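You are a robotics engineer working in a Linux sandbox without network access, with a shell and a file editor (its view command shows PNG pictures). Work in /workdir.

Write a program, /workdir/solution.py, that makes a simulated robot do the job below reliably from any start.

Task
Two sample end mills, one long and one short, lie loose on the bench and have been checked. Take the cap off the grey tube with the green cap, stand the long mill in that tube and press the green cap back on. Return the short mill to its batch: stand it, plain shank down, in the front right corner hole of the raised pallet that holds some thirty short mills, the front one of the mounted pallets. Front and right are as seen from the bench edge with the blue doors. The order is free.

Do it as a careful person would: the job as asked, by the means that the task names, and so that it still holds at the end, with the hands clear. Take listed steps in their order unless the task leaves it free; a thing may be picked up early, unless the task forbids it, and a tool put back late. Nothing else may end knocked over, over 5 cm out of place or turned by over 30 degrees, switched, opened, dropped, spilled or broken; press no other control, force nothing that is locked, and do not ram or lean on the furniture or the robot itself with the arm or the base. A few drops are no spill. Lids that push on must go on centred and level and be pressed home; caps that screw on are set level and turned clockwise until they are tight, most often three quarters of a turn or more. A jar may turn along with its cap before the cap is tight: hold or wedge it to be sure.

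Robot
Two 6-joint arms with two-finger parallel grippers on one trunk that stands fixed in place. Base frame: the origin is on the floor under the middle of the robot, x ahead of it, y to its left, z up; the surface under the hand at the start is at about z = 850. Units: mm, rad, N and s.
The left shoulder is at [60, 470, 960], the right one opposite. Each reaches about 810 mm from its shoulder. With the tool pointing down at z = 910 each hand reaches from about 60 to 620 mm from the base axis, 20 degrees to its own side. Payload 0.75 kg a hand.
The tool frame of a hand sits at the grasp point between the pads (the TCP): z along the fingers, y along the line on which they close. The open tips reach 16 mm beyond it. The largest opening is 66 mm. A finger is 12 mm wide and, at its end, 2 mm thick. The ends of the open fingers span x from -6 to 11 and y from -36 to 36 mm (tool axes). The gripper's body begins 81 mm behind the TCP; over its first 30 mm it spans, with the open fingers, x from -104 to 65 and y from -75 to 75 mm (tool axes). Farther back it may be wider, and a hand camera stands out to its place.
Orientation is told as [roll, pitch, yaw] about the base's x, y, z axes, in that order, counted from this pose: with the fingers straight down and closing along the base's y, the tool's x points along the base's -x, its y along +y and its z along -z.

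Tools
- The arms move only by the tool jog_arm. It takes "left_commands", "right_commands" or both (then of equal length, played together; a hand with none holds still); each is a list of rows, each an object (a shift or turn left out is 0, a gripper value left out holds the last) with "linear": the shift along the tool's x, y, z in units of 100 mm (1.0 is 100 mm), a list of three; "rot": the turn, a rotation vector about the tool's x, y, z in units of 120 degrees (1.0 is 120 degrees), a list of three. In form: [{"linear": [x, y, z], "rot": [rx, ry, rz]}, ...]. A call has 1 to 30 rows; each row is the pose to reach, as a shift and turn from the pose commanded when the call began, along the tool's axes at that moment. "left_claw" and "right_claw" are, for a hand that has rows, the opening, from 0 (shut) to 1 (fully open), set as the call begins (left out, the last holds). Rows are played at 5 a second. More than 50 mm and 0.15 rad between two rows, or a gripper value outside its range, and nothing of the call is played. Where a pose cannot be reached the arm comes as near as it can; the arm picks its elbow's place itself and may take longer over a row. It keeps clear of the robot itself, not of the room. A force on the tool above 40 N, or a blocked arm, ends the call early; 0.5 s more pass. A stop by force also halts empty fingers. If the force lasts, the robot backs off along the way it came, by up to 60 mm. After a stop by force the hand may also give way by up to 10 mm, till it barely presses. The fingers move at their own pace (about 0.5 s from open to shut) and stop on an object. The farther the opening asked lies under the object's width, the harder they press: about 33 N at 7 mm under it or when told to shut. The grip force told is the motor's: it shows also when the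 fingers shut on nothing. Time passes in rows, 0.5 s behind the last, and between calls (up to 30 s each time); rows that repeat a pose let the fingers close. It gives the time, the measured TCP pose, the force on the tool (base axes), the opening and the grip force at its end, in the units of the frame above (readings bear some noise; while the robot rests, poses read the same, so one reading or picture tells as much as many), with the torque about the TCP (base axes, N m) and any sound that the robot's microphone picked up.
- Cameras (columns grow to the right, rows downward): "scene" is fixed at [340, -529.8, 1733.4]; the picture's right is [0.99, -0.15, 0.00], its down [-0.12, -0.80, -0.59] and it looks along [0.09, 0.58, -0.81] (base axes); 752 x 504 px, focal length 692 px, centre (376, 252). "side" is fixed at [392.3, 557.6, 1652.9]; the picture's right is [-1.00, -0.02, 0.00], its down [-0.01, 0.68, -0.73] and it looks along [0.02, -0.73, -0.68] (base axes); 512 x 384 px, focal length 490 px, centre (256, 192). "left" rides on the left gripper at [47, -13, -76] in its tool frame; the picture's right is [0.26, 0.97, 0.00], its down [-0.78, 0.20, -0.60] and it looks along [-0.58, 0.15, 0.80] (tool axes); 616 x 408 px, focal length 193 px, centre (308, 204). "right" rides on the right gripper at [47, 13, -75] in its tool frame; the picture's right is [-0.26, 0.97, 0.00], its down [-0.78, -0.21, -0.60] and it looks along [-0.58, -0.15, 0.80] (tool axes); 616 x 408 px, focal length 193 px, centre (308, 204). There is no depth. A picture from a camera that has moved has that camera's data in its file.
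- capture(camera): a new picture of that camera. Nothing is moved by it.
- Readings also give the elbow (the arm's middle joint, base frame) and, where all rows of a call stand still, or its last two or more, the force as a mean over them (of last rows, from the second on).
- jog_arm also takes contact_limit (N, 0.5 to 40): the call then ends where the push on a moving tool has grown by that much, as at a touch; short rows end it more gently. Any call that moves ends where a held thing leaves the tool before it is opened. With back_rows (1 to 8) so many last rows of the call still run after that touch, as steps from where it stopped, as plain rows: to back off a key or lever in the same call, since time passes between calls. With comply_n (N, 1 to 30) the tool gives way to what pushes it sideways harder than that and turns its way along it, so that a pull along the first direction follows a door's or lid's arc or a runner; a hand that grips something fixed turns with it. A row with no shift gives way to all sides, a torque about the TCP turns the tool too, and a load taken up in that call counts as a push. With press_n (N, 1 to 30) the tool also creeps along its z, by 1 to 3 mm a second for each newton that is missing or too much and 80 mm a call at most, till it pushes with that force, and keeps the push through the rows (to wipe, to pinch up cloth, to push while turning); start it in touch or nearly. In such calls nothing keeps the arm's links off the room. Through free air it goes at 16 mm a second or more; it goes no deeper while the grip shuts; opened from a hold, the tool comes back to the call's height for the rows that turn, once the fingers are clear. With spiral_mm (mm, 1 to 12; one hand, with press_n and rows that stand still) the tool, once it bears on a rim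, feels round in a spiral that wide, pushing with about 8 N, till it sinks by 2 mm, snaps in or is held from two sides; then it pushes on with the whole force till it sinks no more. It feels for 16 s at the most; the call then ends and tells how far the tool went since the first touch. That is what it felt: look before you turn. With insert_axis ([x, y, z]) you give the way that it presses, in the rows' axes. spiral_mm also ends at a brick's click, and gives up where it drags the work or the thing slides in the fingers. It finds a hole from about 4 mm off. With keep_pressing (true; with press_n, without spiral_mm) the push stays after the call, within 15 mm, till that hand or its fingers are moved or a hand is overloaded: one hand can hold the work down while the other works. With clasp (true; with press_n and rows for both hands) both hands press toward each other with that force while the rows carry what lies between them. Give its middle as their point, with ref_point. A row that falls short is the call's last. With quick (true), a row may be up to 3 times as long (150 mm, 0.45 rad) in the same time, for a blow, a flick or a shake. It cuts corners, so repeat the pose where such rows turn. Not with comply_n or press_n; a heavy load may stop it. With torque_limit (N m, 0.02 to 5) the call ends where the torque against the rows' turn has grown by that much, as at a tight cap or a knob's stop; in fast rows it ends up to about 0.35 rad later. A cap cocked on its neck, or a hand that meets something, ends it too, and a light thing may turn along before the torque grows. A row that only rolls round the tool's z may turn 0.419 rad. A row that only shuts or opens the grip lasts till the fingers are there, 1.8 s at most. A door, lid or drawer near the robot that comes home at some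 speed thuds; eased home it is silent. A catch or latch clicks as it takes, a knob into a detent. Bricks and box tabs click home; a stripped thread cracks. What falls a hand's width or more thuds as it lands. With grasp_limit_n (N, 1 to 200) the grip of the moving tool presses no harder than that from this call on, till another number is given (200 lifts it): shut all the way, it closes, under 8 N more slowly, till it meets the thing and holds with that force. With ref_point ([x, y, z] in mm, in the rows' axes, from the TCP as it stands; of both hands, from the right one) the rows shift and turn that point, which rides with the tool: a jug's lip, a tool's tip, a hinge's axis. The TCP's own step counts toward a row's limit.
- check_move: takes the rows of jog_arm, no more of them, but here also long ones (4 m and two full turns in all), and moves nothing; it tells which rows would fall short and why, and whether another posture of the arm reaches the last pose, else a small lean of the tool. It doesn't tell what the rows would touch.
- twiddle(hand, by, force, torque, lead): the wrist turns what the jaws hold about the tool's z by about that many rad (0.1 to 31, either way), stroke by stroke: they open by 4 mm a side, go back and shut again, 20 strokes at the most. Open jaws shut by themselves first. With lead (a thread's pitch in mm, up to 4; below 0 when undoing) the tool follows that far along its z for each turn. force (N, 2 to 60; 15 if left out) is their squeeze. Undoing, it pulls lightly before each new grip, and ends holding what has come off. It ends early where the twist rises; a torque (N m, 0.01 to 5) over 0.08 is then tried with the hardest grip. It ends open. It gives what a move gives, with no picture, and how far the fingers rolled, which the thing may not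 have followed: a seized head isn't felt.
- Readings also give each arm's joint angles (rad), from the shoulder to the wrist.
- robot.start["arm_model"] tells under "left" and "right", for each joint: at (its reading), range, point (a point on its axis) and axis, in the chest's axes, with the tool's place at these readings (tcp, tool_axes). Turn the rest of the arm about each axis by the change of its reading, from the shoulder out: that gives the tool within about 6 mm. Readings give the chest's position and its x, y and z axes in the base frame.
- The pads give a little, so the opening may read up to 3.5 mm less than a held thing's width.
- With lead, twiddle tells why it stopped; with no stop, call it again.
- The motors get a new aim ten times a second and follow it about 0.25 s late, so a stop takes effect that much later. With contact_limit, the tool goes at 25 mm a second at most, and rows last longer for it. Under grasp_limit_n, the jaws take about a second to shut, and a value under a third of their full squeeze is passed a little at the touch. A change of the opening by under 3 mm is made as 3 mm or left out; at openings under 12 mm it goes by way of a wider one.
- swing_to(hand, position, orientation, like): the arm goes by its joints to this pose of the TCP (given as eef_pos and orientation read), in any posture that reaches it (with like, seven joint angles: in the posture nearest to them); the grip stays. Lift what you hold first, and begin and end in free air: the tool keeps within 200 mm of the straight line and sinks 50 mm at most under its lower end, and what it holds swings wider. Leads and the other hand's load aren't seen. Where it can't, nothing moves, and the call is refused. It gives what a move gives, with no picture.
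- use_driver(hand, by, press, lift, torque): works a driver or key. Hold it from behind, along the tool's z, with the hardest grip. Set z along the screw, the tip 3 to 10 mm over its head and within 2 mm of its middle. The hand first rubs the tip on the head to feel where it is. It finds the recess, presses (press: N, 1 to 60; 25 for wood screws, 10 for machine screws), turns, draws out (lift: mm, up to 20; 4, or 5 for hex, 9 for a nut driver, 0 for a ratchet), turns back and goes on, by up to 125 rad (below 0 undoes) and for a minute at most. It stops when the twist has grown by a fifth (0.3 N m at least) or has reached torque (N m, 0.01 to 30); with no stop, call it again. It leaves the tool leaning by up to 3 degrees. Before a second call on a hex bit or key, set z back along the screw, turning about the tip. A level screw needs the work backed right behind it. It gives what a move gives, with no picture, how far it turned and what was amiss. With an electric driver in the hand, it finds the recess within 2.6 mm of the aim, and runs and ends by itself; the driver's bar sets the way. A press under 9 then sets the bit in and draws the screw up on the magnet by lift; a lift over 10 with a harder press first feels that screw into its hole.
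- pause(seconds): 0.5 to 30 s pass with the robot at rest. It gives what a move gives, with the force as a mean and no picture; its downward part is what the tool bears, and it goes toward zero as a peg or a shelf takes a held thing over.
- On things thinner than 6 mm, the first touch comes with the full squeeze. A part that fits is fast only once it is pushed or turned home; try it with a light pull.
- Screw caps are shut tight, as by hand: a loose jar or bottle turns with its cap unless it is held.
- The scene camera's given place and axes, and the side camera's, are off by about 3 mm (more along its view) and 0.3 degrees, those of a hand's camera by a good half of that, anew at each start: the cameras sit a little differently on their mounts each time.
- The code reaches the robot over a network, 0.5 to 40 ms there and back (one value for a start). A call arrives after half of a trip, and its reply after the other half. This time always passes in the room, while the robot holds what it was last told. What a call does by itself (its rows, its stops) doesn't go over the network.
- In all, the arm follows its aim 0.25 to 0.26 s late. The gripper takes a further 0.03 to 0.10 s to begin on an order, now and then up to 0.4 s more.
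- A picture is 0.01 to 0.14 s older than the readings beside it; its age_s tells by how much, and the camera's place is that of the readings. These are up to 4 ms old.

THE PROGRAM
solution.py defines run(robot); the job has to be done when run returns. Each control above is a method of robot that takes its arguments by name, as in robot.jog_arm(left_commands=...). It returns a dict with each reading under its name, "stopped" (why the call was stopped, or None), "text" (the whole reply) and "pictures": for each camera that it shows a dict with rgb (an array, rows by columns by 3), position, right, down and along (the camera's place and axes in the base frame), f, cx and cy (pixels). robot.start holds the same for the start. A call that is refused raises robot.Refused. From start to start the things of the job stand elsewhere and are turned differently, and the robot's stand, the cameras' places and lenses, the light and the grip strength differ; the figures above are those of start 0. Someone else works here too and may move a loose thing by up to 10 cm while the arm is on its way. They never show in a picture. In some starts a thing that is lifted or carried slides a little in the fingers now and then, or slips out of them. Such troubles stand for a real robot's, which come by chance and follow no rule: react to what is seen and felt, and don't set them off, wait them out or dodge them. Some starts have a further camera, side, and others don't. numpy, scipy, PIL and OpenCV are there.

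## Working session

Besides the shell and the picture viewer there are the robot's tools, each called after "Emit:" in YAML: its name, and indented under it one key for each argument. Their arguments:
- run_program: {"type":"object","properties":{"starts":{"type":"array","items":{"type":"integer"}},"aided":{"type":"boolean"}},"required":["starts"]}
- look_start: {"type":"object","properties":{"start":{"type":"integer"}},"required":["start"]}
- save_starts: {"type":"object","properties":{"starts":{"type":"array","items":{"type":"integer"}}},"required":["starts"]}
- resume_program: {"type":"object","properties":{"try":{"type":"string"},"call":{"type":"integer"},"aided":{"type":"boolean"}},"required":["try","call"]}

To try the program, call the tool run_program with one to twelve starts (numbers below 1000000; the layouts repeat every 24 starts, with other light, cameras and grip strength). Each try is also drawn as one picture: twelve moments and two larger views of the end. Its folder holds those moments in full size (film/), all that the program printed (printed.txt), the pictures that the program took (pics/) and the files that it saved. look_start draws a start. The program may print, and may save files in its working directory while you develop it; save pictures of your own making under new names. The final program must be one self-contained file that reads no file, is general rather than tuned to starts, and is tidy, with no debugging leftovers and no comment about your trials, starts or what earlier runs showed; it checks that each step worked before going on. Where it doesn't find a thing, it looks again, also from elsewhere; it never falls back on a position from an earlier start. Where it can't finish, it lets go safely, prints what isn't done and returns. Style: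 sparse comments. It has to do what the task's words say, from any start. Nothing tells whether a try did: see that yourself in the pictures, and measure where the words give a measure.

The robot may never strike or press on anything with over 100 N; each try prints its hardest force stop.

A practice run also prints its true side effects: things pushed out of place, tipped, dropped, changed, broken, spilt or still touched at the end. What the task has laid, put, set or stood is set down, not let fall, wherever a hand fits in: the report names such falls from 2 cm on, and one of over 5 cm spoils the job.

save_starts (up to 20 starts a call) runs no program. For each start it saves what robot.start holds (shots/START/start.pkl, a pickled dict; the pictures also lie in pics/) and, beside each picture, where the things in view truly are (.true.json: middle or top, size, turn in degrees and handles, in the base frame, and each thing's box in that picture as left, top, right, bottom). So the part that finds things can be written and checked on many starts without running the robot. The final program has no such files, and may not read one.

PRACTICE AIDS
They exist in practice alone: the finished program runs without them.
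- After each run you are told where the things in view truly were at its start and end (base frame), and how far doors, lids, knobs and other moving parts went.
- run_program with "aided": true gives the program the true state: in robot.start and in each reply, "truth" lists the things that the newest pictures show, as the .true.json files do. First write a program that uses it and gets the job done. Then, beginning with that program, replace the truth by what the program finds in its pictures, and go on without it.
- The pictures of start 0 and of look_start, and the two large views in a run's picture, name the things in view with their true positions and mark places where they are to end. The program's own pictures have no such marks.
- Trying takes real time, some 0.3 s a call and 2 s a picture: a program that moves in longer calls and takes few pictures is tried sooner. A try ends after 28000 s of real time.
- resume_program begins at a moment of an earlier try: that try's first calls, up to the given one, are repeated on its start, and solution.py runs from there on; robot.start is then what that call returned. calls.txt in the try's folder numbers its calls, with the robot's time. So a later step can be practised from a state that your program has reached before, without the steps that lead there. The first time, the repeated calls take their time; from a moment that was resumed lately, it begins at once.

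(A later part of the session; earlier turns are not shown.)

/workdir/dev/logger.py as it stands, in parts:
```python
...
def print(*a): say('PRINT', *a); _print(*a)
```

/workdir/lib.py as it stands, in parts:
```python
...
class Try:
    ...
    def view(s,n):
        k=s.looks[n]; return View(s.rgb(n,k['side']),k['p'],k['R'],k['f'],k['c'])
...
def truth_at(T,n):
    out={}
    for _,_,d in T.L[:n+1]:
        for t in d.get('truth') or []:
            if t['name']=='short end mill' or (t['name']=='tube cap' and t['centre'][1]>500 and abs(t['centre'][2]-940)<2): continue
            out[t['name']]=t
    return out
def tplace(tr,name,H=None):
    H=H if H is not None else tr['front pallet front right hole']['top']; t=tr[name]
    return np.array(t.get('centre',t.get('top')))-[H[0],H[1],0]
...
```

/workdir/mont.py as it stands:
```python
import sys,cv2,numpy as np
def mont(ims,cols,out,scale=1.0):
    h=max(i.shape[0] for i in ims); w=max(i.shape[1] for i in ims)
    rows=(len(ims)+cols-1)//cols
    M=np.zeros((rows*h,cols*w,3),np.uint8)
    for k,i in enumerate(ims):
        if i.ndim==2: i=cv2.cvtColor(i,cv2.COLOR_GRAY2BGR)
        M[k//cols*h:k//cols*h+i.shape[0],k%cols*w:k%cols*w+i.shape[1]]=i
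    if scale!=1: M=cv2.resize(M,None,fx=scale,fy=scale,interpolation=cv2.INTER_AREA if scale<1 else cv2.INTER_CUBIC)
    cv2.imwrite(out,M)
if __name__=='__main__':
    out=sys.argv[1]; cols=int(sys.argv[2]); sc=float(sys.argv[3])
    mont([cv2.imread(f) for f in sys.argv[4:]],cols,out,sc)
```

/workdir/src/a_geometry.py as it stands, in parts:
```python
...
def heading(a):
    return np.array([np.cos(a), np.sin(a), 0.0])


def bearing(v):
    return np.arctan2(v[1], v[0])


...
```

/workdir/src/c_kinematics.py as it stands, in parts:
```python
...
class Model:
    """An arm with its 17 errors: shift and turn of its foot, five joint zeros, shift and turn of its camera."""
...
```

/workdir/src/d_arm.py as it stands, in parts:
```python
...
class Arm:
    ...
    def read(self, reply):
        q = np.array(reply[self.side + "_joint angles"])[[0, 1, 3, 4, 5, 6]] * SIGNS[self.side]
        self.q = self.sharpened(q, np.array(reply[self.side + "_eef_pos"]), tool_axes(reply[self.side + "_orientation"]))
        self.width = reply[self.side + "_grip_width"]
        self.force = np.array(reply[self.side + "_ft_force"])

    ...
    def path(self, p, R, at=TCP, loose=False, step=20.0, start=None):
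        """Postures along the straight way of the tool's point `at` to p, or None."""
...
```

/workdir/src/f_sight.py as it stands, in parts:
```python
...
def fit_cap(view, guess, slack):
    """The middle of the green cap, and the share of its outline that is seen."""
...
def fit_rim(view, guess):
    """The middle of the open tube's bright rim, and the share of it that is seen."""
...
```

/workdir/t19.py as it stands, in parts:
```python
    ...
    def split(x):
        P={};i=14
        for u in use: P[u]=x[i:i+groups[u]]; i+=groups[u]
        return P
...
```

```bash
cd /workdir && cat lib.py | head -40; cat said.sh; for s in 11 12 16; do echo == $s; ./said.sh 025_start$s "on |own|pressed|closed|did not|stopped" 150 | tail -32; done
```

```text
import glob,pickle,json,sys,os,time
for _f in sorted(glob.glob('/workdir/src/*.py')): exec(compile(open(_f).read(),_f,'exec'))
def debug(*a): pass
from mont import mont
np.set_printoptions(precision=1,suppress=True,linewidth=200)
class Try:
    def __init__(s,name):
        s.dir=sorted(glob.glob(f'/workdir/runs/{name}*'),key=len)[0]; s.L,s.N=pickle.load(open(s.dir+'/log.pkl','rb'))
        f=[x[2]['n'] for x in s.N if x[1]=='first']; s.first=f[0] if f else 0
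        s.looks={n:k for n,t,k in s.N if t=='look'}
    def rgb(s,n,side):
        caps=[i for i,(name,kw,_) in enumerate(s.L) if name=='capture' and kw['camera']==side]
        files=sorted(glob.glob(f'{s.dir}/pics/*_{side}.png'),key=lambda f:int(os.path.basename(f).split('_')[0]))
        return cv2.imread(files[caps.index(n)-len(caps)])[...,::-1].copy()
    def view(s,n):
        k=s.looks[n]; return View(s.rgb(n,k['side']),k['p'],k['R'],k['f'],k['c'])
    def notes(s,tag): return [(n,k) for n,t,k in s.N if t==tag]
def big(v,k=2): return cv2.resize(np.ascontiguousarray(v.rgb[...,::-1]),None,fx=k,fy=k,interpolation=cv2.INTER_CUBIC)
def dots(im,v,P,k=2,col=(0,255,0),r=1):
    for u in np.atleast_2d(v.project(P)).reshape(-1,2):
        if np.abs(u).max()<1e4: cv2.circle(im,tuple(np.round(((u+.5)*k-.5)*8).astype(int)),r*8 if r else 4,col,-1,cv2.LINE_AA,3)
    return im
def around(im,v,P,k,w,h):
    u=(v.project(P)+.5)*k; x=int(np.clip(u[0]-w/2,0,max(im.shape[1]-w,0))); y=int(np.clip(u[1]-h/2,0,max(im.shape[0]-h,0))); return im[y:y+h,x:x+w]
def truth_at(T,n):
    out={}
    for _,_,d in T.L[:n+1]:
        for t in d.get('truth') or []:
            if t['name']=='short end mill' or (t['name']=='tube cap' and t['centre'][1]>500 and abs(t['centre'][2]-940)<2): continue
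            out[t['name']]=t
    return out
def tplace(tr,name,H=None):
    H=H if H is not None else tr['front pallet front right hole']['top']; t=tr[name]
    return np.array(t.get('centre',t.get('top')))-[H[0],H[1],0]
def ring(c,r,n=24): return c+r*np.array([heading(a) for a in np.arange(n)*2*np.pi/n])
def plot(series,w=500,h=350,title=''):
    im=np.full((h,w,3),255,np.uint8); xs=np.concatenate([np.ravel(s[0]) for s in series]); ys=np.concatenate([np.ravel(s[1]) for s in series])
    x0,x1,y0,y1=xs.min(),xs.max()+1e-9,ys.min(),ys.max()+1e-9; cols=[(200,0,0),(0,150,0),(0,0,220),(0,150,200),(150,0,150),(0,0,0),(150,150,0)]
    P=lambda x,y:(int(10+(x-x0)/(x1-x0)*(w-20)),int(h-20-(y-y0)/(y1-y0)*(h-40)))
    cv2.line(im,P(x0,0),P(x1,0),(200,200,200)); cv2.line(im,P(0,y0),P(0,y1),(200,200,200))
#!/bin/bash
# said.sh try [grep-pattern]
sed 's/array//g; s/np.float64//g; s/  */ /g; s/\[ /[/g; s/ \]/]/g' runs/$1/said.txt | grep -E "${2:-.}" | cut -c1-${3:-170}
== 11
[200] down [-0.7 0. -4.1]
[292] down [-0.4 0.7 -2.7]
[322] own [1.4 0.3 0.9] 0.65
[324] on [0.2 -0.5 -0.9] [-0. 0.3]
[325] on [-0.7 1.5 0.7] [-0. 0.3]
[326] on [0.1 1.3 -0.1] [-0. 0.5]
[327] on [0. 0.5 -0.5] [-0.1 0.8]
[328] on [0.6 0.5 -6.6] [-0. 0.8]
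[331] own [-0. 0. 0.] 0.66
[334] on [0.3 -0.3 -2.9] [-0. 0.3]
[335] on [-0.7 0.2 -1.] [-0. 0.3]
[336] on [0.4 0.5 -1.3] [-0. 0.6]
[337] on [-0.2 0.4 -1.7] [-0. 0.8]
[338] on [0.9 0.2 -6.3] [-0. 0.8]
[341] own [-1. 0.1 0.2] 0.61
[344] on [0.3 0.1 0.6] [-0. 0.3]
[345] on [-1.3 1.1 0.6] [-0. 0.3]
[346] on [-0.6 1.1 -0.5] [-0. 0.6]
[347] on [-0.8 1.1 -0.4] [-0. 0.8]
[348] on [-0. 0.5 -6.5] [-0. 0.8]
[349] PRINT the cap did not go on
[388] own [0.4 1.2 0.6] 0.68
[390] on [0.5 -0.8 0.1] [-0.1 0.3]
[391] on [-0.5 1.2 0.] [-0. 0.3]
[392] on [-0.8 0.9 0.8] [-0. 0.5]
[393] on [-0.4 0.7 -0.2] [-0. 0.8]
[394] on [-1.5 0.7 -1.4] [-0. 0.8]
[401] pressed 22 heard: snap
[405] closed [-0.9 1.2 -1.7] 0.60
== 12
[182] PRINT the right arm was stopped: stopped in row 6 (right hand): the held thing left the tool; the commanded pose is now the measured one
[223] down [-1.4 -0. -3.7]
[299] PRINT the left arm was stopped: stopped in row 8 (left hand): the held thing left the tool; the commanded pose is now the measured one
[331] down [-0.4 0.6 -3.4]
[361] own [-0.9 1. 0.7] 0.72
[363] on [0.8 0.6 -0.3] [0. 0.2]
[364] on [-0.8 0.9 -1.8] [0. 0.3]
[365] on [-0.6 0.6 -1.6] [0. 0.5]
[366] on [-0.1 0.9 -1.4] [0. 0.7]
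[367] on [0.6 0.5 -0.6] [0. 0.7]
[373] pressed 18 heard: snap
[377] closed [-0.5 -0.8 -3.] 0.78
== 16
[195] down [-2.2 0.4 -3.2]
[284] down [-1.4 0.2 -4.3]
[316] own [0.7 0.2 1.4] 0.74
[320] on [-0.3 0.4 -0.2] [-0. 1.1]
[321] on [-3.4 0.9 -0.1] [-0. 1.1]
[322] on [-2.3 1. 0.4] [-0. 0.8]
[323] on [-1.8 0.5 0.8] [-0. 0.7]
[324] on [-1.2 -0.2 -1.] [-0. 0.6]
[330] pressed 18 heard: snap
[334] closed [-0.2 2.3 -3.3] 0.72
```

View /workdir/runs/025_start11/film.png

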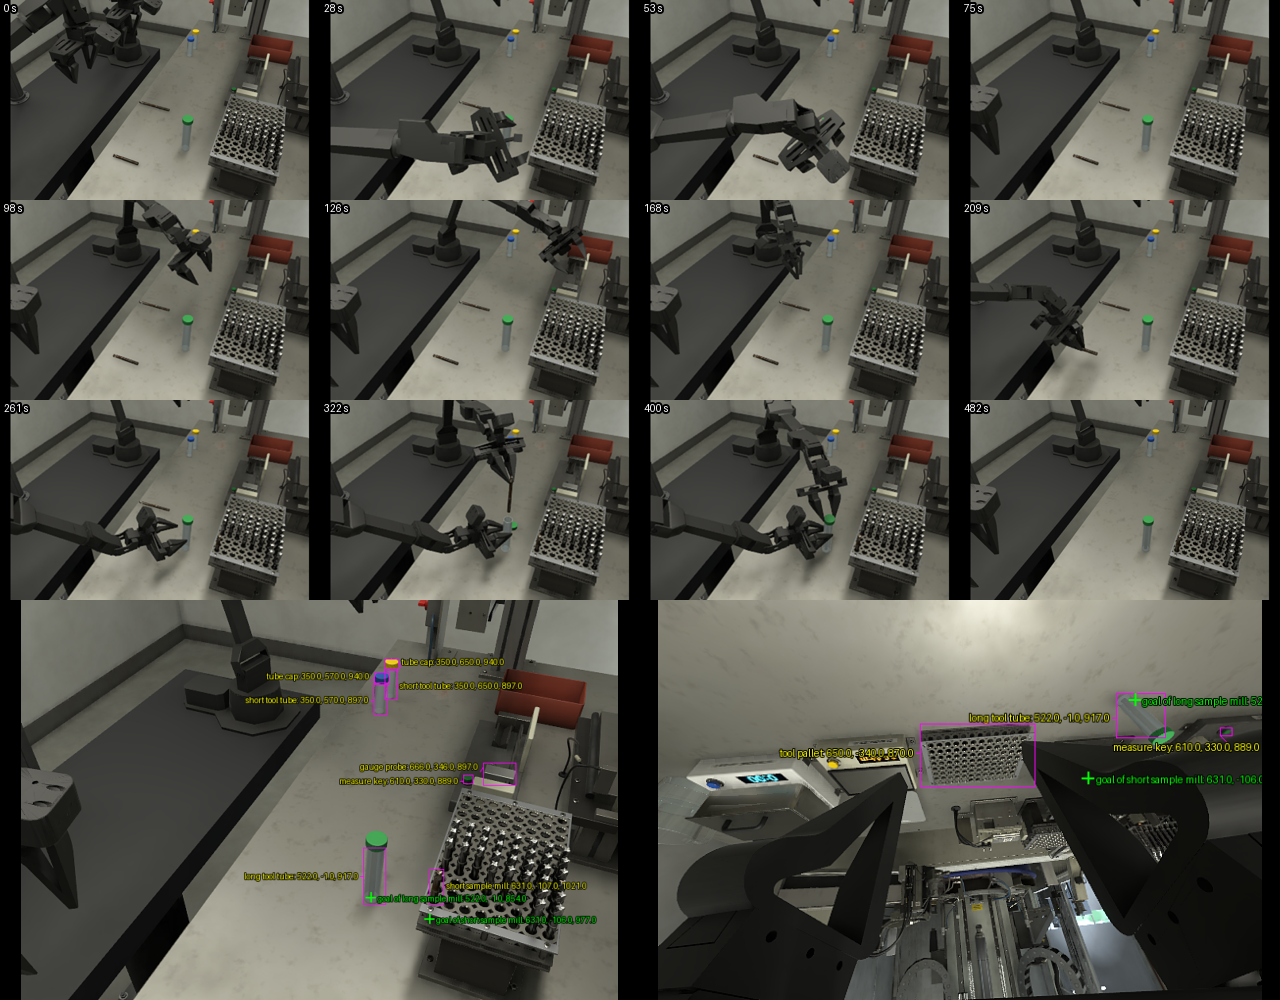

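```bash
cd /workdir && cat t52.py; cat t49.py; cat src/f_sight.py
```

```text
from lib import *
np.set_printoptions(precision=1,suppress=True,linewidth=200,sign=' ')
T=Try(sys.argv[1]); ck=[k for n,t,k in T.N if t=='ckpt'][0]
def hand(side,rep):
    a=Arm.__new__(Arm); a.side=side; a.nominal=Model(side,np.zeros(17)); a.model=Model(side,ck[side]['errors']); a.read(rep); return a
st=ck['extra']['state']; foot,up=st['foot'],st['upright']; tip=ck['left']['tip']
for a,b in eval(sys.argv[2]):
    first=None
    for n in range(a,b):
        name,kw,d=T.L[n]
        if 'left_eef_pos' not in d: continue
        L,R=hand('left',d),hand('right',d); rim=R.hand().point(foot+up*TUBE_H)
        r=heading(bearing(rim-L.model.shoulder)); B=np.array([r,np.cross(Z,r),Z])
        if first is None: first=rim
        print(n,name[:5],'tip',B@(L.hand().point(tip)-first),'rim',B@(rim-first),'dip %.2f'%np.arcsin(-L.hand().R[2,2]),'F',B@L.force)
    print()
from lib import *
T=Try(sys.argv[1]); ims=[]
for n in map(int,sys.argv[2:]):
    v=T.view(n); tr=truth_at(T,n); cap=tplace(tr,'tube cap'); c=tplace(tr,'long tool tube'); f=tplace(tr,'tube'); rim=c+(c-f)*67/63
    im=big(v,4); ims.append(around(im,v,(cap+rim)/2-5*Z,4,400,520))
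mont(ims,4,'v/a.png',0.8)


# ---- Finding the things in a picture.

CLEAR_BENCH = (-356, -45, -300, 620)
ON_TUBE, ON_BENCH = BENCH + TUBE_H + CAP_H / 2 - CAP_OVERLAP, BENCH + CAP_H / 2


def disc(size):
    return cv2.getStructuringElement(cv2.MORPH_ELLIPSE, (size, size))


def circle(centre, axis, radius, count=72):
    frame, a = axes(axis, [0.3, 0.8, 0.01]), np.linspace(0, 2 * np.pi, count, endpoint=False)
    return centre + radius * np.column_stack([np.cos(a), np.sin(a)]) @ frame[:, :2].T


def profiles(image, pixels, normals, reach):
    """Samples of a picture across an outline, and how far outside it they lie."""
    steps = np.arange(-reach, reach + 0.01, 0.25)
    uv = (pixels[:, None] + steps[:, None] * normals[:, None]).astype(np.float32)
    return cv2.remap(image, uv[..., 0], uv[..., 1], cv2.INTER_CUBIC, borderMode=cv2.BORDER_REPLICATE), steps


def peaks(response, steps):
    """The place and height of each row's peak. The height is 0 where the peak is at an end."""
    best = response.argmax(axis=1)
    rows, i = np.arange(len(response)), np.clip(best, 1, len(steps) - 2)
    fine = vertex(response[rows, i - 1], response[rows, i], response[rows, i + 1])
    return steps[i] + 0.25 * fine, np.maximum(response[rows, i], 0) * (best == i)


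def outline(pixels, count=80):
    """Evenly spaced points on the hull of some pixels, with the outward normals."""
    hull = cv2.convexHull(pixels.astype(np.float32))[:, 0].astype(float)
    hull = np.vstack([hull, hull[:1]])
    run = np.r_[0, np.cumsum(np.linalg.norm(np.diff(hull, axis=0), axis=1))]
    spots = (np.arange(count) + 0.5) / count * run[-1]
    points = np.column_stack([np.interp(spots, run, hull[:, k]) for k in (0, 1)])
    normals = unit(np.diff(hull, axis=0)[np.searchsorted(run, spots) - 1])[:, ::-1] * [1, -1]
    return points, normals * np.sign(((points - hull.mean(axis=0)) * normals).sum(axis=1, keepdims=True))


def fit_outline(view, shape, guess, slack, locate, reaches):
    """Shifts and tips a convex shape till its outline lies where `locate` finds edges. `slack` is the doubt in x, y, z
    and in its lean toward the camera. Gives the place and the share of the outline that is seen."""
    found, hinge = np.zeros(4), unit(np.cross(Z, guess - view.p))

    def pixels(by):
        return view.project(guess + by[:3] + shape @ turn(by[3] * hinge))
    for reach in reaches:
        points, normals = outline(pixels(found))
        offsets, weights = locate(points, normals, reach)
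        edges = (points * normals).sum(axis=1) + offsets

        def off(by):
            return (pixels(by) @ normals.T).max(axis=0) - edges

        def misfit(by):
            robust = off(by) / np.sqrt(1 + (off(by) / (0.2 * reach)) ** 2)
            return np.r_[robust * weights, 0.3 * by / slack]
        found = least_squares(misfit, found, x_scale=[1, 1, 1, 0.02]).x
    return guess + found[:3], np.mean((weights > 0.5) & (np.abs(off(found)) < 0.6))


def greenness(view):
    rgb = blur(view.rgb.astype(np.float32), 0.5)
    usual = np.median(rgb[::4, ::4].reshape(-1, 3), axis=0)
    r, g, b = np.moveaxis(rgb * (usual.mean() / usual), -1, 0)
    return (g - np.maximum(r, b)) / (g + 15), g - (r + b) / 2


def fit_cap(view, guess, slack):
    """The middle of the green cap, and the share of its outline that is seen."""
    share, amount = greenness(view)

    def locate(points, normals, reach):
        values, steps = profiles(np.minimum(share, 0.35), points, normals, reach)
        rough, drop = peaks(-np.gradient(cv2.blur(values, (5, 1)), axis=1), steps)
        values, steps = profiles(amount, points + rough[:, None] * normals, normals, 2)
        inner, outer = values[:, :3].mean(axis=1), values[:, -3:].mean(axis=1)
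        covered = np.clip((values - outer[:, None]) / np.maximum(inner - outer, 1)[:, None], 0, 1).mean(axis=1)
        return rough + (covered - 0.5) * 4.25, np.clip((inner - outer) / 16, 0, 1) * (drop > 0.012)
    shape = np.vstack([circle(end * Z * CAP_H / 2, Z, CAP_R) for end in (1, -1)])
    return fit_outline(view, shape, guess, np.array(slack), locate, (8, 4, 2))


def fit_rim(view, guess):
    """The middle of the open tube's bright rim, and the share of it that is seen."""
    grey = view.grey()
    ridges = blur(grey, 0.7) - blur(grey, 2.0)

    def locate(points, normals, reach):
        offsets, height = peaks(*profiles(ridges, points, normals, reach))
        return offsets, np.clip(height / 6, 0, 1)
    return fit_outline(view, circle(0, Z, RIM_R), guess, np.array([4, 4, 0.3, 0.05]), locate, (8, 4, 2))


def spot_cap(view):
    """The middle of the green cap, whether it is on the tube or lies on the bench, or None."""
    count, _, boxes, middles = cv2.connectedComponentsWithStats((greenness(view)[0] > 0.17).astype(np.uint8))
    found = []
    for i, z in itertools.product(range(1, count), (ON_TUBE, ON_BENCH)):
        guess = view.on_level(middles[i], z)
        size = boxes[i, cv2.CC_STAT_AREA] / (view.scale(guess) * CAP_R) ** 2
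        if 1 < size < 9 and on_bench(guess, -30) and view.scale(guess) > 0.3:
            place, seen = fit_cap(view, guess, (10, 10, 0.05, 0.001))
            found.append((seen, place))
    seen, place = max(found, key=lambda f: f[0], default=(0, None))
    return place if seen > 0.4 else None


def on_bench(p, margin):
    x0, x1, y0, y1 = CLEAR_BENCH
    return x0 + margin < p[0] < x1 - margin and y0 + margin < p[1] < y1 - margin


def fluted(view, grey, end, inward):
    """How much the end of a lying mill differs from the plain stretch next to it."""
    u, v = np.meshgrid(np.arange(0, 26, 0.5), np.arange(-5.5, 5.6, 0.5))
    strip = view.sample(grey, end + u[..., None] * inward + v[..., None] * np.cross(Z, inward))
    strip = cv2.GaussianBlur(np.log(strip + 25), (0, 0), sigmaX=2.5, sigmaY=1)
    return np.abs(strip[:, 7:22] - strip[:, 28:].mean(axis=1, keepdims=True)).mean()


def spot_mills(view):
    """Mills that lie whole in a view, by length: middle, direction to the shank end, how sure that direction is."""
    grey, grid = view.grey(), level_grid(*(np.array(CLEAR_BENCH) + [-30, 30, -30, 30]), BENCH + MILL_R, 1.0)
    plain = cv2.morphologyEx(blur(view.sample(grey, grid), 0.7), cv2.MORPH_OPEN, disc(9))
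    around = cv2.morphologyEx(plain, cv2.MORPH_CLOSE, disc(21))
    usable = view.shows(grid, 2) & (np.linalg.norm(grid - view.p, axis=-1) < 1.6 * (view.p[2] - BENCH))
    count, labels, boxes, _ = cv2.connectedComponentsWithStats(((plain < 0.82 * around - 3) & usable).astype(np.uint8))
    light = around * cv2.erode(usable.astype(np.uint8), disc(5))
    found = {}
    for i in np.flatnonzero((boxes[:, cv2.CC_STAT_AREA] > 500) & (boxes[:, cv2.CC_STAT_AREA] < 2500)):
        points = grid[labels == i]
        middle = points.mean(axis=0)
        along = np.linalg.svd(points - middle, full_matrices=False)[2][0]
        (a, b), width = np.percentile((points - middle) @ along, [0.3, 99.7]), 3.46 * np.std((points - middle) @ np.cross(Z, along))
        middle, length = middle + along * (a + b) / 2, LONG if b - a > (LONG + SHORT) / 2 else SHORT
        if not (-8 < b - a - length < 12 and 7 < width < 18 and on_bench(middle, 0)):
            continue
        ring = [middle + along * u * (length / 2 + 6) + np.cross(Z, along) * v * 13 for u in (-1, -0.5, 0, 0.5, 1) for v in (-1, 0, 1)]
        levels = [light[tuple(np.round(p - grid[0, 0])[1::-1].astype(int))] for p in ring if on_bench(p, 4)]
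        if min(levels, default=0) > 0.45 * max(levels + [70]):
            ends = [fluted(view, grey, middle - s * along * length / 2, s * along) for s in (1, -1)]
            sure = np.log(ends[0] / ends[1])
            found[length] = middle, along * np.sign(sure), abs(sure)
    return found


def change(view, before, spot):
    """Where a picture differs, from 0 to 1, from an earlier one that is first laid on it round a spot."""
    now, then = (blur(v.rgb.astype(np.float32), 0.5) for v in (view, before))
    greys = [v.grey().astype(np.uint8) for v in (before, view)]
    near = cv2.circle(np.zeros_like(greys[0]), view.project(spot).astype(int).tolist(), 90, 1, -1)
    corners = cv2.goodFeaturesToTrack(greys[0], 200, 0.01, 5, mask=near)
    if corners is not None and len(corners) > 10:
        moved = cv2.calcOpticalFlowPyrLK(*greys, corners, None, winSize=(11, 11), maxLevel=1)[0]
        shift = cv2.estimateAffine2D(corners, moved, ransacReprojThreshold=0.5)[0]
        if shift is not None and np.abs(shift[:, :2] - np.eye(2)).max() < 0.04:
            then = cv2.warpAffine(then, shift, near.shape[::-1], flags=cv2.INTER_CUBIC, borderMode=cv2.BORDER_REPLICATE)
    then *= np.median((now[near > 0] + 1) / (then[near > 0] + 1), axis=0)
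    doubt = 0.3 * cv2.morphologyEx(then, cv2.MORPH_GRADIENT, disc(3))
    return np.clip((np.abs(now - then) / (9 + 0.2 * then + doubt)).max(axis=2), 0, 1).astype(np.float32)


def find_bar(view, marked, top, along, across, stretch, offsets, leans):
    """Finds a mill, marked in a picture, near the line from `top` along a direction, in its plane with `across`.
    Gives how plainly it is seen within a stretch of the line, a point of its axis near top, its direction,
    and how far it goes on from that point."""
    normal = unit(np.cross(along, top + along * np.mean(stretch) - view.p))
    side = normal * np.sign(normal @ across)

    def strip(lean, u, v):
        points = top + u[:, None, None] * (along + lean * side) + v[None, :, None] * side
        return np.where(view.shows(points), view.sample(marked, points), np.nan)
    v, k = np.arange(-offsets - 11, offsets + 11.1, 0.25), np.arange(-11, 11.1, 0.25)
    kernel = np.sign(MILL_R - np.abs(k)) * np.exp(-np.abs(np.abs(k) - MILL_R) / 3)
    kernel /= np.where(kernel > 0, kernel[kernel > 0].sum(), -kernel[kernel < 0].sum())
    found = []
    for lean in np.arange(-leans, leans + 0.001, 0.005):
        rows = strip(lean, np.arange(*stretch, 1.0), v)
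        score = np.convolve(np.nansum(rows, axis=0) / len(rows), kernel, "valid")
        found.append((score.max(), v[len(k) // 2 + score.argmax()], lean))
    score, offset, lean = max(found)
    u = np.arange(np.mean(stretch), stretch[1] + 40, 0.25)
    inside = np.nan_to_num(strip(lean, u, offset + np.arange(-3.5, 3.6, 0.5)), nan=1).mean(axis=1)
    end = u[np.cumsum(inside - 0.55).argmax()]
    way = along + lean * across / (across @ side)
    rounding = MILL_R * abs(np.tan(np.arcsin(unit(top + along * end - view.p) @ along)))
    return score, top + offset * across / (across @ side), unit(way), end * np.linalg.norm(way) - 0.8 * rounding


def refind_mill(view, pinch, along, head):
    """Checks from close by that a mill lies under the fingers. Gives the point of its axis at the pinch, or None."""
    grey, across = np.log(blur(view.grey(), 0.5) + 10), np.cross(Z, along)
    beside = pinch + np.arange(15, 45, 2)[:, None, None] * along + np.array([-13, -11, 11, 13])[:, None] * across
    marked = np.clip(np.abs(grey - np.median(view.sample(grey, beside))) / 0.45, 0, 1).astype(np.float32)
    score, top, way, end = find_bar(view, marked, pinch + 40 * along, -along, across, (0, 36), 5, 0.15)
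    debug("refind", score, (top + way * 40 - pinch) @ across, np.degrees(way @ across), end - 40 - head)
    return top + way * 40 if score > 0.45 and end > 40 + head - 8 else None


def cap_is_at(view, middle):
    """Whether most of the green near a place lies within the outline of a cap that is there."""
    green, inside = greenness(view)[0] > 0.14, np.zeros(view.rgb.shape[:2], np.uint8)
    shape = np.vstack([circle(middle + end * Z * CAP_H / 2, Z, CAP_R + 3) for end in (1, -1)])
    cv2.fillConvexPoly(inside, cv2.convexHull(view.project(shape).astype(np.int32)), 1)
    near = cv2.dilate(inside, disc(21)) > 0
    debug("cap_is_at", green[inside > 0].sum() / max(inside.sum(), 1), green[inside > 0].sum() / max(green[near].sum(), 1))
    return green[inside > 0].sum() > max(0.08 * inside.sum(), 0.85 * green[near].sum())


def mill_shows_through(view, before, rim, axis):
    """Whether a bar darkens the tube's wall, for a camera that has kept its place on the tube."""
    now, then = (blur(v.grey(), 1.0) + 10 for v in (view, before))
    darker = np.clip(12 * np.log(then / now * np.median(now / then)), -1, 1).astype(np.float32)
    score = find_bar(view, darker, rim - 30 * axis, -axis, np.cross(axis, rim - view.p), (0, 70), 7, 0.12)[0]
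    debug("through", score)
    return score > 0.25
```

```bash
cd /workdir && ./said.sh 025_start11 "rim|own" | tail -12; python t49.py 025_start11 321 331 341 387 2>&1 | tail -3; python - <<'E'
from lib import *
T=Try('025_start11')
print([n for n in T.looks if n>300])
for n in range(305,410):
    name,kw,d=T.L[n]
    if d.get('truth') and name=='capture':
        tr=truth_at(T,n)
        print(n,tplace(tr,'tube cap'),tplace(tr,'long tool tube'),tplace(tr,'tube'))
E
```

```text
[200] down [-0.7 0. -4.1]
[256] rim [-111.3 106.7 984.6] [0.2 0.3 0.3] 1.00
[292] down [-0.4 0.7 -2.7]
[322] own [1.4 0.3 0.9] 0.65
[322] rim [-111.8 105.1 984.] [1.1 1.8 0.2] 1.00
[331] own [-0. 0. 0.] 0.66
[331] rim [-110.3 103.7 984.2] [1. 1.8 0.1] 1.00
[341] own [-1. 0.1 0.2] 0.61
[341] rim [-110.5 104.2 984.] [0.9 1.5 0.1] 1.00
[388] own [0.4 1.2 0.6] 0.68
[388] rim [-111.8 105.3 983.4] [1.4 1.2 0.3] 1.00
    k=s.looks[n]; return View(s.rgb(n,k['side']),k['p'],k['R'],k['f'],k['c'])
      ~~~~~~~^^^
KeyError: 321
[304, 310, 313, 322, 331, 341, 366, 372, 375, 388, 405]
310 [-118.  208.  857.] [-109.  105.  917.] [-109.  105.  854.]
313 [-118.  208.  857.] [-109.  105.  917.] [-109.  105.  854.]
322 [-112.  103. 1023.] [-109.  105.  917.] [-109.  105.  854.]
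331 [-112.  105. 1019.] [-108.  104.  917.] [-108.  103.  854.]
341 [-110.  105. 1021.] [-108.  104.  917.] [-108.  104.  854.]
366 [-238.  265.  857.] [-110.  105.  917.] [-109.  105.  854.]
372 [-238.  265.  857.] [-109.  105.  917.] [-109.  105.  854.]
375 [-238.  265.  857.] [-109.  105.  917.] [-109.  105.  854.]
388 [-111.  107. 1020.] [-109.  105.  917.] [-109.  105.  854.]
405 [-109.  105.  980.] [-109.  105.  917.] [-109.  105.  854.]
```

```bash
cd /workdir && cat dev/logger.py | head -70; cat dev/x8.py; grep -n "CAP_H\|CAP_R\|RIM_R\|TUBE_H\|CAP_OVERLAP" src/a_geometry.py src/b_pallet.py src/c_kinematics.py
```

```text
# ======== development only ========
import pickle, traceback, time, base64
np.set_printoptions(precision=1, suppress=True, linewidth=200)
LOG = []; NOTES = []
class Logger:
    def __init__(s, robot):
        s.r = robot; s.start = robot.start; s.Refused = robot.Refused; s.n = 0; s.truth = {}
        s.keep('start', {}, robot.start)
    def keep(s, name, kw, rep):
        d = dict(rep); d['pictures'] = {c: {k: v for k, v in p.items() if k != 'rgb'} for c, p in rep.get('pictures', {}).items()}
        LOG.append((name, kw, d))
        for t in rep.get('truth') or []:
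            if t['name'] == 'short end mill' or (t['name'] == 'tube cap' and t['centre'][1] > 500 and abs(t['centre'][2]-940) < 2): continue
            s.truth[t['name']] = t
    def __getattr__(s, name):
        def f(**kw):
            rep = getattr(s.r, name)(**kw); s.keep(name, kw, rep); return rep
        return f
def note(tag, **kw): NOTES.append((len(LOG) - 1, tag, kw))
SAID = []
def say(*a): SAID.append(' '.join(str(x) for x in [f'[{len(LOG)-1}]', *[f'{x:.2f}' if isinstance(x,(float,np.floating)) else x for x in a]]))
_look = Arm.look
def _noted_look(self):
    v = _look(self); note('look', side=self.side, p=v.p, R=v.R, f=v.f, c=v.c, q=self.q, width=self.width, hand=(self.hand().p, self.hand().R), other=(self.other.hand().p, self.other.hand().R, self.other.width)); return v
Arm.look = _noted_look
def arm_state(a): return dict(holds=a.holds, tip=a.tip, dip=a.dip, errors=a.model.errors, load=a.load, command=a.command, mount=a.mount, random=a.random)
def checkpoint(tag, left, right, **extra):
    note('ckpt', name=tag, left=pickle.loads(pickle.dumps(arm_state(left))), right=pickle.loads(pickle.dumps(arm_state(right))), truth=dict(left.robot.truth), extra=pickle.loads(pickle.dumps(extra)))
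def restore(robot, ck):
    arms = []
    for side in ('left', 'right'):
        a = Arm.__new__(Arm); st = ck[side]
        a.robot, a.side, a.nominal, a.model = robot, side, Model(side, np.zeros(17)), Model(side, st['errors'])
        a.load, a.command, a.mount, a.heard, a.parked = st['load'], st['command'], st['mount'], '', np.array([0.2 * SIGNS[side][0], -0.35, 1.55, 0, 1.6, 0])
        a.holds, a.tip, a.dip = st.get('holds'), st.get('tip', TCP), st.get('dip', 0)
        a.still = False; a.random = st.get('random', np.random.default_rng(1)); a.read(ck['reply']); arms.append(a)
    arms[0].other, arms[1].other = arms[1], arms[0]
    robot.truth = {**ck['truth'], **robot.truth}
    return arms
def dev_run(robot, main):
    try: main(Logger(robot))
    except Trouble as e: print('TROUBLE', e); say(traceback.format_exc())
    except Exception: print(traceback.format_exc()[-500:]); say(traceback.format_exc())
    finally: pickle.dump((LOG, NOTES), open('log.pkl', 'wb')); open('said.txt', 'w').write('\n'.join(SAID) + '\n')
def true_place(robot, name):
    H = robot.truth['front pallet front right hole']['top']; t = robot.truth[name]
    return np.array(t.get('centre', t.get('top'))) - [H[0], H[1], 0]
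def plain(v):
    if isinstance(v, Arm): return ('ARM', v.side)
    if isinstance(v, Mill): return ('MILL', tuple(v))
    if isinstance(v, dict): return {k: plain(x) for k, x in v.items()}
    if isinstance(v, tuple): return tuple(plain(x) for x in v)
    return v
def unplain(v, arms):
    if isinstance(v, tuple) and len(v) == 2 and isinstance(v[0], str) and v[0] == 'ARM': return arms[v[1]]
    if isinstance(v, tuple) and len(v) == 2 and isinstance(v[0], str) and v[0] == 'MILL': return Mill(*v[1])
    if isinstance(v, dict): return {k: unplain(x, arms) for k, x in v.items()}
    if isinstance(v, tuple): return tuple(unplain(x, arms) for x in v)
    return v
def job_ckpt(tag, job): checkpoint(tag, job.left, job.right, state=plain(job.__dict__))
def job_of(robot):
    if CK is None:
        left, right = calibrated_arms(robot); checkpoint('cal', left, right); say('calibrated')
    else: left, right = restore(robot, CK)
    job = Job(left, right); job.__dict__.update(unplain(CK['extra'].get('state', {}), dict(left=left, right=right)) if CK else {})
    return job
def debug(*a):
    if a[0] == 'done': job_ckpt(a[1], a[2]); a = a[:2]
def main(robot):
    job = job_of(robot); left = job.left
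    job.seat_tube(); job.locate("cap", left); job.take_cap()
    left.move(left.hand().p + 45 * Z, left.hand().R, loose=True)
    left.travel(left.facing(job.rim()[0] + job.offset + 28 * Z, CAP_DIP, left.tip), job.things("cap"))
    job_ckpt('hover', job)
    ahead = heading(bearing(job.rim()[0] - left.model.shoulder)); aside = np.cross(Z, ahead); B = np.array([ahead, aside, Z])
    for er, es, ez in ((0,0,0),(1.5,0,-2),(3,0,-2),(-3,0,-2),(0,1.5,-1),(0,-1.5,-1),(-1.5,0,2),(3,0,2),(1.5,0,-2),(0,0,0)):
        mouth = job.see_cap_over_rim()
        ok = job.hook_cap(mouth + er * ahead + es * aside + ez * Z)
        left.look()
        cap, c, f = (true_place(robot, n) for n in ('tube cap', 'long tool tube', 'tube'))
        say('RESULT', (er, es, ez), ok, B @ (cap - c - (c - f) * 67 / 63), robot.truth['tube cap']['tilt'], robot.truth['long tool tube']['tilt'], c, left.heard)
        stand_over(left, left.hand().point(left.tip) + 14 * Z)
        stand_over(left, mouth + 28 * Z)
src/a_geometry.py:15:TUBE_R, RIM_R, TUBE_H = 14.0, 13.1, 134.0
src/a_geometry.py:16:CAP_R, CAP_H, CAP_OVERLAP = 15.9, 14.0, 11.0
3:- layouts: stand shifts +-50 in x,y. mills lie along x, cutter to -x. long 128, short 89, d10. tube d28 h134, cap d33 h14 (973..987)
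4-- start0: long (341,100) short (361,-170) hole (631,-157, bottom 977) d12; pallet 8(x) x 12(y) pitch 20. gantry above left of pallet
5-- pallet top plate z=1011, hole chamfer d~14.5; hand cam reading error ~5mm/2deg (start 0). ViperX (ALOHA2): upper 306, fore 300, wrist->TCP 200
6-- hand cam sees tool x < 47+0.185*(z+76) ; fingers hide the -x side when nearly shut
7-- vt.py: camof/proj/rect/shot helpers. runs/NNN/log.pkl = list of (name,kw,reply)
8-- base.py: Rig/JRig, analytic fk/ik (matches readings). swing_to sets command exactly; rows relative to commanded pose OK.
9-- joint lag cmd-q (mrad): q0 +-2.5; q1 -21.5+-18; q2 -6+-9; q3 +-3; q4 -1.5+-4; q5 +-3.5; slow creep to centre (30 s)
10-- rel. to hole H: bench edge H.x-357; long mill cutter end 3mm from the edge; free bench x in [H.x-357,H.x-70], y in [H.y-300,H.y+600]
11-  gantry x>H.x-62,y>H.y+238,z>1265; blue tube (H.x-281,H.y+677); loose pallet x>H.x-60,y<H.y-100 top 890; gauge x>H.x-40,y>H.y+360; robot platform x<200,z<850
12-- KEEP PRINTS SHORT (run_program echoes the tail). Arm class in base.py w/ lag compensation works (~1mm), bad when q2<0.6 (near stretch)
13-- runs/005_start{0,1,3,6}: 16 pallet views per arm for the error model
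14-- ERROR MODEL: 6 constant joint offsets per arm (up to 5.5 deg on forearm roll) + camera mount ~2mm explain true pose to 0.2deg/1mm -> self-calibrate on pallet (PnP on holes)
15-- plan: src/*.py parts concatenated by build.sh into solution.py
--
```

```bash
cd /workdir && cat > t56.py <<'E'
from lib import *
import re
np.set_printoptions(precision=1,suppress=True,linewidth=200,sign=' ')
for d in sum([sorted(glob.glob(f'runs/{a}*')) for a in sys.argv[1:]],[]):
    T=Try(os.path.basename(d)); said=open(d+'/said.txt').read().splitlines()
    ck=[k for n,t,k in T.N if t=='ckpt'][0]; model=Model('left',ck['left']['errors'])
    for i,l in enumerate(said):
        m=re.match(r'\[(\d+)\] own',l)
        if not m: continue
        n=int(m.group(1)); v=T.view(n); tr=truth_at(T,n)
        try: cap=tplace(tr,'tube cap'); c=tplace(tr,'long tool tube'); f=tplace(tr,'tube')
        except KeyError: continue
        rim=c+(c-f)*67/63
        a,sa=fit_cap(v,cap,(3,3,3,0.05)); b,sb=fit_rim(v,rim)
        r=heading(bearing(rim-model.shoulder)); B=np.array([r,np.cross(Z,r),Z])
        ons=[x for x in said[i+1:i+8] if '] on ' in x]
        print(d[5:],n,'cap',B@(a-cap),'rim',B@(b-rim),'rel',B@((a-b)-(cap-rim)),'tilt',tr['tube cap'].get('tilt'),tr['long tool tube'].get('tilt'),'|',ons[-1].split('on')[1][:42] if ons else '')
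E
python t56.py 023 025
```

```text
023_start10 277 cap [-1.5 -0.8  0.8] rim [-1.2 -0.2 -0. ] rel [-0.2 -0.6  0.8] tilt 1 0 |  [-0.4  0.7 -3. ]
023_start11 379 cap [-2.5  0.2  0.1] rim [-1.2 -0.6  0.1] rel [-1.3  0.8 -0. ] tilt 0 0 | 
023_start11 418 cap [-1.6  0.3  0. ] rim [-0.7 -0.1 -0. ] rel [-0.9  0.4  0. ] tilt 1 1 | 
023_start11 456 cap [-2.1  0.7  0.1] rim [-1.  -0.3  0.2] rel [-1.2  1.  -0.1] tilt 0 1 | 
023_start11 495 cap [-2.2  0.5 -0.4] rim [-2.2 -1.   0.2] rel [-0.   1.5 -0.6] tilt 0 1 | 
023_start11 532 cap [-2.7 -0.  -0.1] rim [-2.  -1.5  0.2] rel [-0.7  1.5 -0.3] tilt 0 1 | 
023_start11 570 cap [-2.4  0.2 -0.3] rim [-2.7  0.2  0.1] rel [ 0.4  0.  -0.4] tilt 1 0 | 
023_start13 342 cap [-1.   0.8  0.3] rim [-1.4  0.2  0.1] rel [ 0.4  0.6  0.2] tilt 0 0 |  [-0.1 -0.1  0.6]
023_start14 305 cap [-1.1 -0.5  0.6] rim [ 0.9 -0.6  0.2] rel [-1.9  0.1  0.3] tilt 0 0 |  [-0.3 -0.6 -0.2]
023_start14 346 cap [ 0.4 -0.4 -0.8] rim [-0.3 -0.5  0.3] rel [ 0.8  0.1 -1. ] tilt 0 1 | 
023_start14 384 cap [-0.9  0.  -0.5] rim [-1.6 -1.7  0.1] rel [ 0.7  1.8 -0.6] tilt 1 1 | 
023_start14 454 cap [-0.4 -0.8 -0.2] rim [-1.4  0.2  0.2] rel [ 1.1 -0.9 -0.5] tilt 0 1 | 
023_start14 493 cap [-1.1 -0.7 -0.1] rim [-0.8 -1.3  0.3] rel [-0.3  0.6 -0.4] tilt 0 1 | 
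023_start15 294 cap [-1.5  0.1 -0. ] rim [-0.8 -0.1  0. ] rel [-0.7  0.2 -0. ] tilt 0 1 | 
023_start15 333 cap [-0.1  0.1 -1.1] rim [-0.5 -0.8  0.1] rel [ 0.4  0.9 -1.2] tilt 0 0 | 
023_start15 372 cap [ 0.3 -0.1 -0.6] rim [-2.4 -0.3  0.2] rel [ 2.7  0.2 -0.8] tilt 1 1 | 
023_start15 409 cap [-1.1  0.2 -0.2] rim [-0.5 -0.4  0.1] rel [-0.6  0.5 -0.3] tilt 1 0 | 
023_start15 446 cap [-1.2 -0.1 -0. ] rim [-0.8 -0.4  0.1] rel [-0.4  0.3 -0.1] tilt 0 0 | 
023_start15 486 cap [ 0. -1. -1.] rim [-1.5 -2.1  0.2] rel [ 1.5  1.1 -1.1] tilt 1 0 | 
023_start3 299 cap [-0.6 -0.3 -0.6] rim [-2.3 -1.   0.2] rel [ 1.7  0.7 -0.8] tilt 0 1 |  [-1.2  0.2 -2.5]
023_start7 465 cap [-1.3 -0.1  1.7] rim [-2.  -0.8  0. ] rel [ 0.6  0.7  1.6] tilt 0 0 |  [-0.9  0.3  0.6]
023_start9 334 cap [ 0.3  0.2  1. ] rim [-1.6 -0.7  0.3] rel [ 1.8  0.8  0.6] tilt 1 1 |  [-0.6  0.5 -2.4]
025_start11 322 cap [-0.5  1.5 -0.8] rim [-2.5  0.2  0.2] rel [ 2.   1.3 -1. ] tilt 4 0 |  [ 0.6  0.5 -6.6] [-0.   0.8]
025_start11 331 cap [-0.7  0.6 -0.7] rim [-1.1 -0.7  0.2] rel [ 0.3  1.2 -0.9] tilt 4 0 |  [ 0.9  0.2 -6.3] [-0.   0.8]
025_start11 341 cap [-1.6  0.1 -0.1] rim [-2.3  0.1  0.1] rel [ 0.7  0.  -0.2] tilt 4 0 |  [-0.   0.5 -6.5] [-0.   0.8]
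025_start11 388 cap [-0.3  0.7 -0.9] rim [-2.5 -0.   0.1] rel [ 2.2  0.7 -0.9] tilt 2 0 |  [-1.5  0.7 -1.4] [-0.   0.8]
025_start12 361 cap [-0.4 -0.2 -0.5] rim [-0.7 -0.8 -0. ] rel [ 0.3  0.6 -0.5] tilt 0 0 |  [ 0.6  0.5 -0.6] [0.  0.7]
025_start14 332 cap [-0.7 -0.9 -0.3] rim [-1.4 -1.2  0.2] rel [ 0.6  0.3 -0.5] tilt 0 0 |  [-0.7  0.2 -0. ] [-0.   0.8]
025_start15 331 cap [-0.8  0.3 -0.3] rim [-0.5 -1.1  0.1] rel [-0.3  1.4 -0.3] tilt 1 0 |  [ 1.1  0.1 -8. ] [-0.   0.9]
025_start15 340 cap [-1.   0.1 -0.1] rim [-1.1  0.5 -0. ] rel [ 0.1 -0.4 -0. ] tilt 1 1 |  [ 0.1  0.9 -1.1] [-0.   0.9]
025_start16 316 cap [ 0.4  0.  -0.5] rim [-0.4 -0.8  0. ] rel [ 0.8  0.8 -0.5] tilt 0 1 |  [-1.2 -0.2 -1. ] [-0.   0.6]
025_start6 330 cap [-1.4  1.4  0.3] rim [-1.9  1.1  0.2] rel [ 0.5  0.3  0.1] tilt 0 0 |  [-0.8  0.9 -0.7] [0.1 0.6]
```

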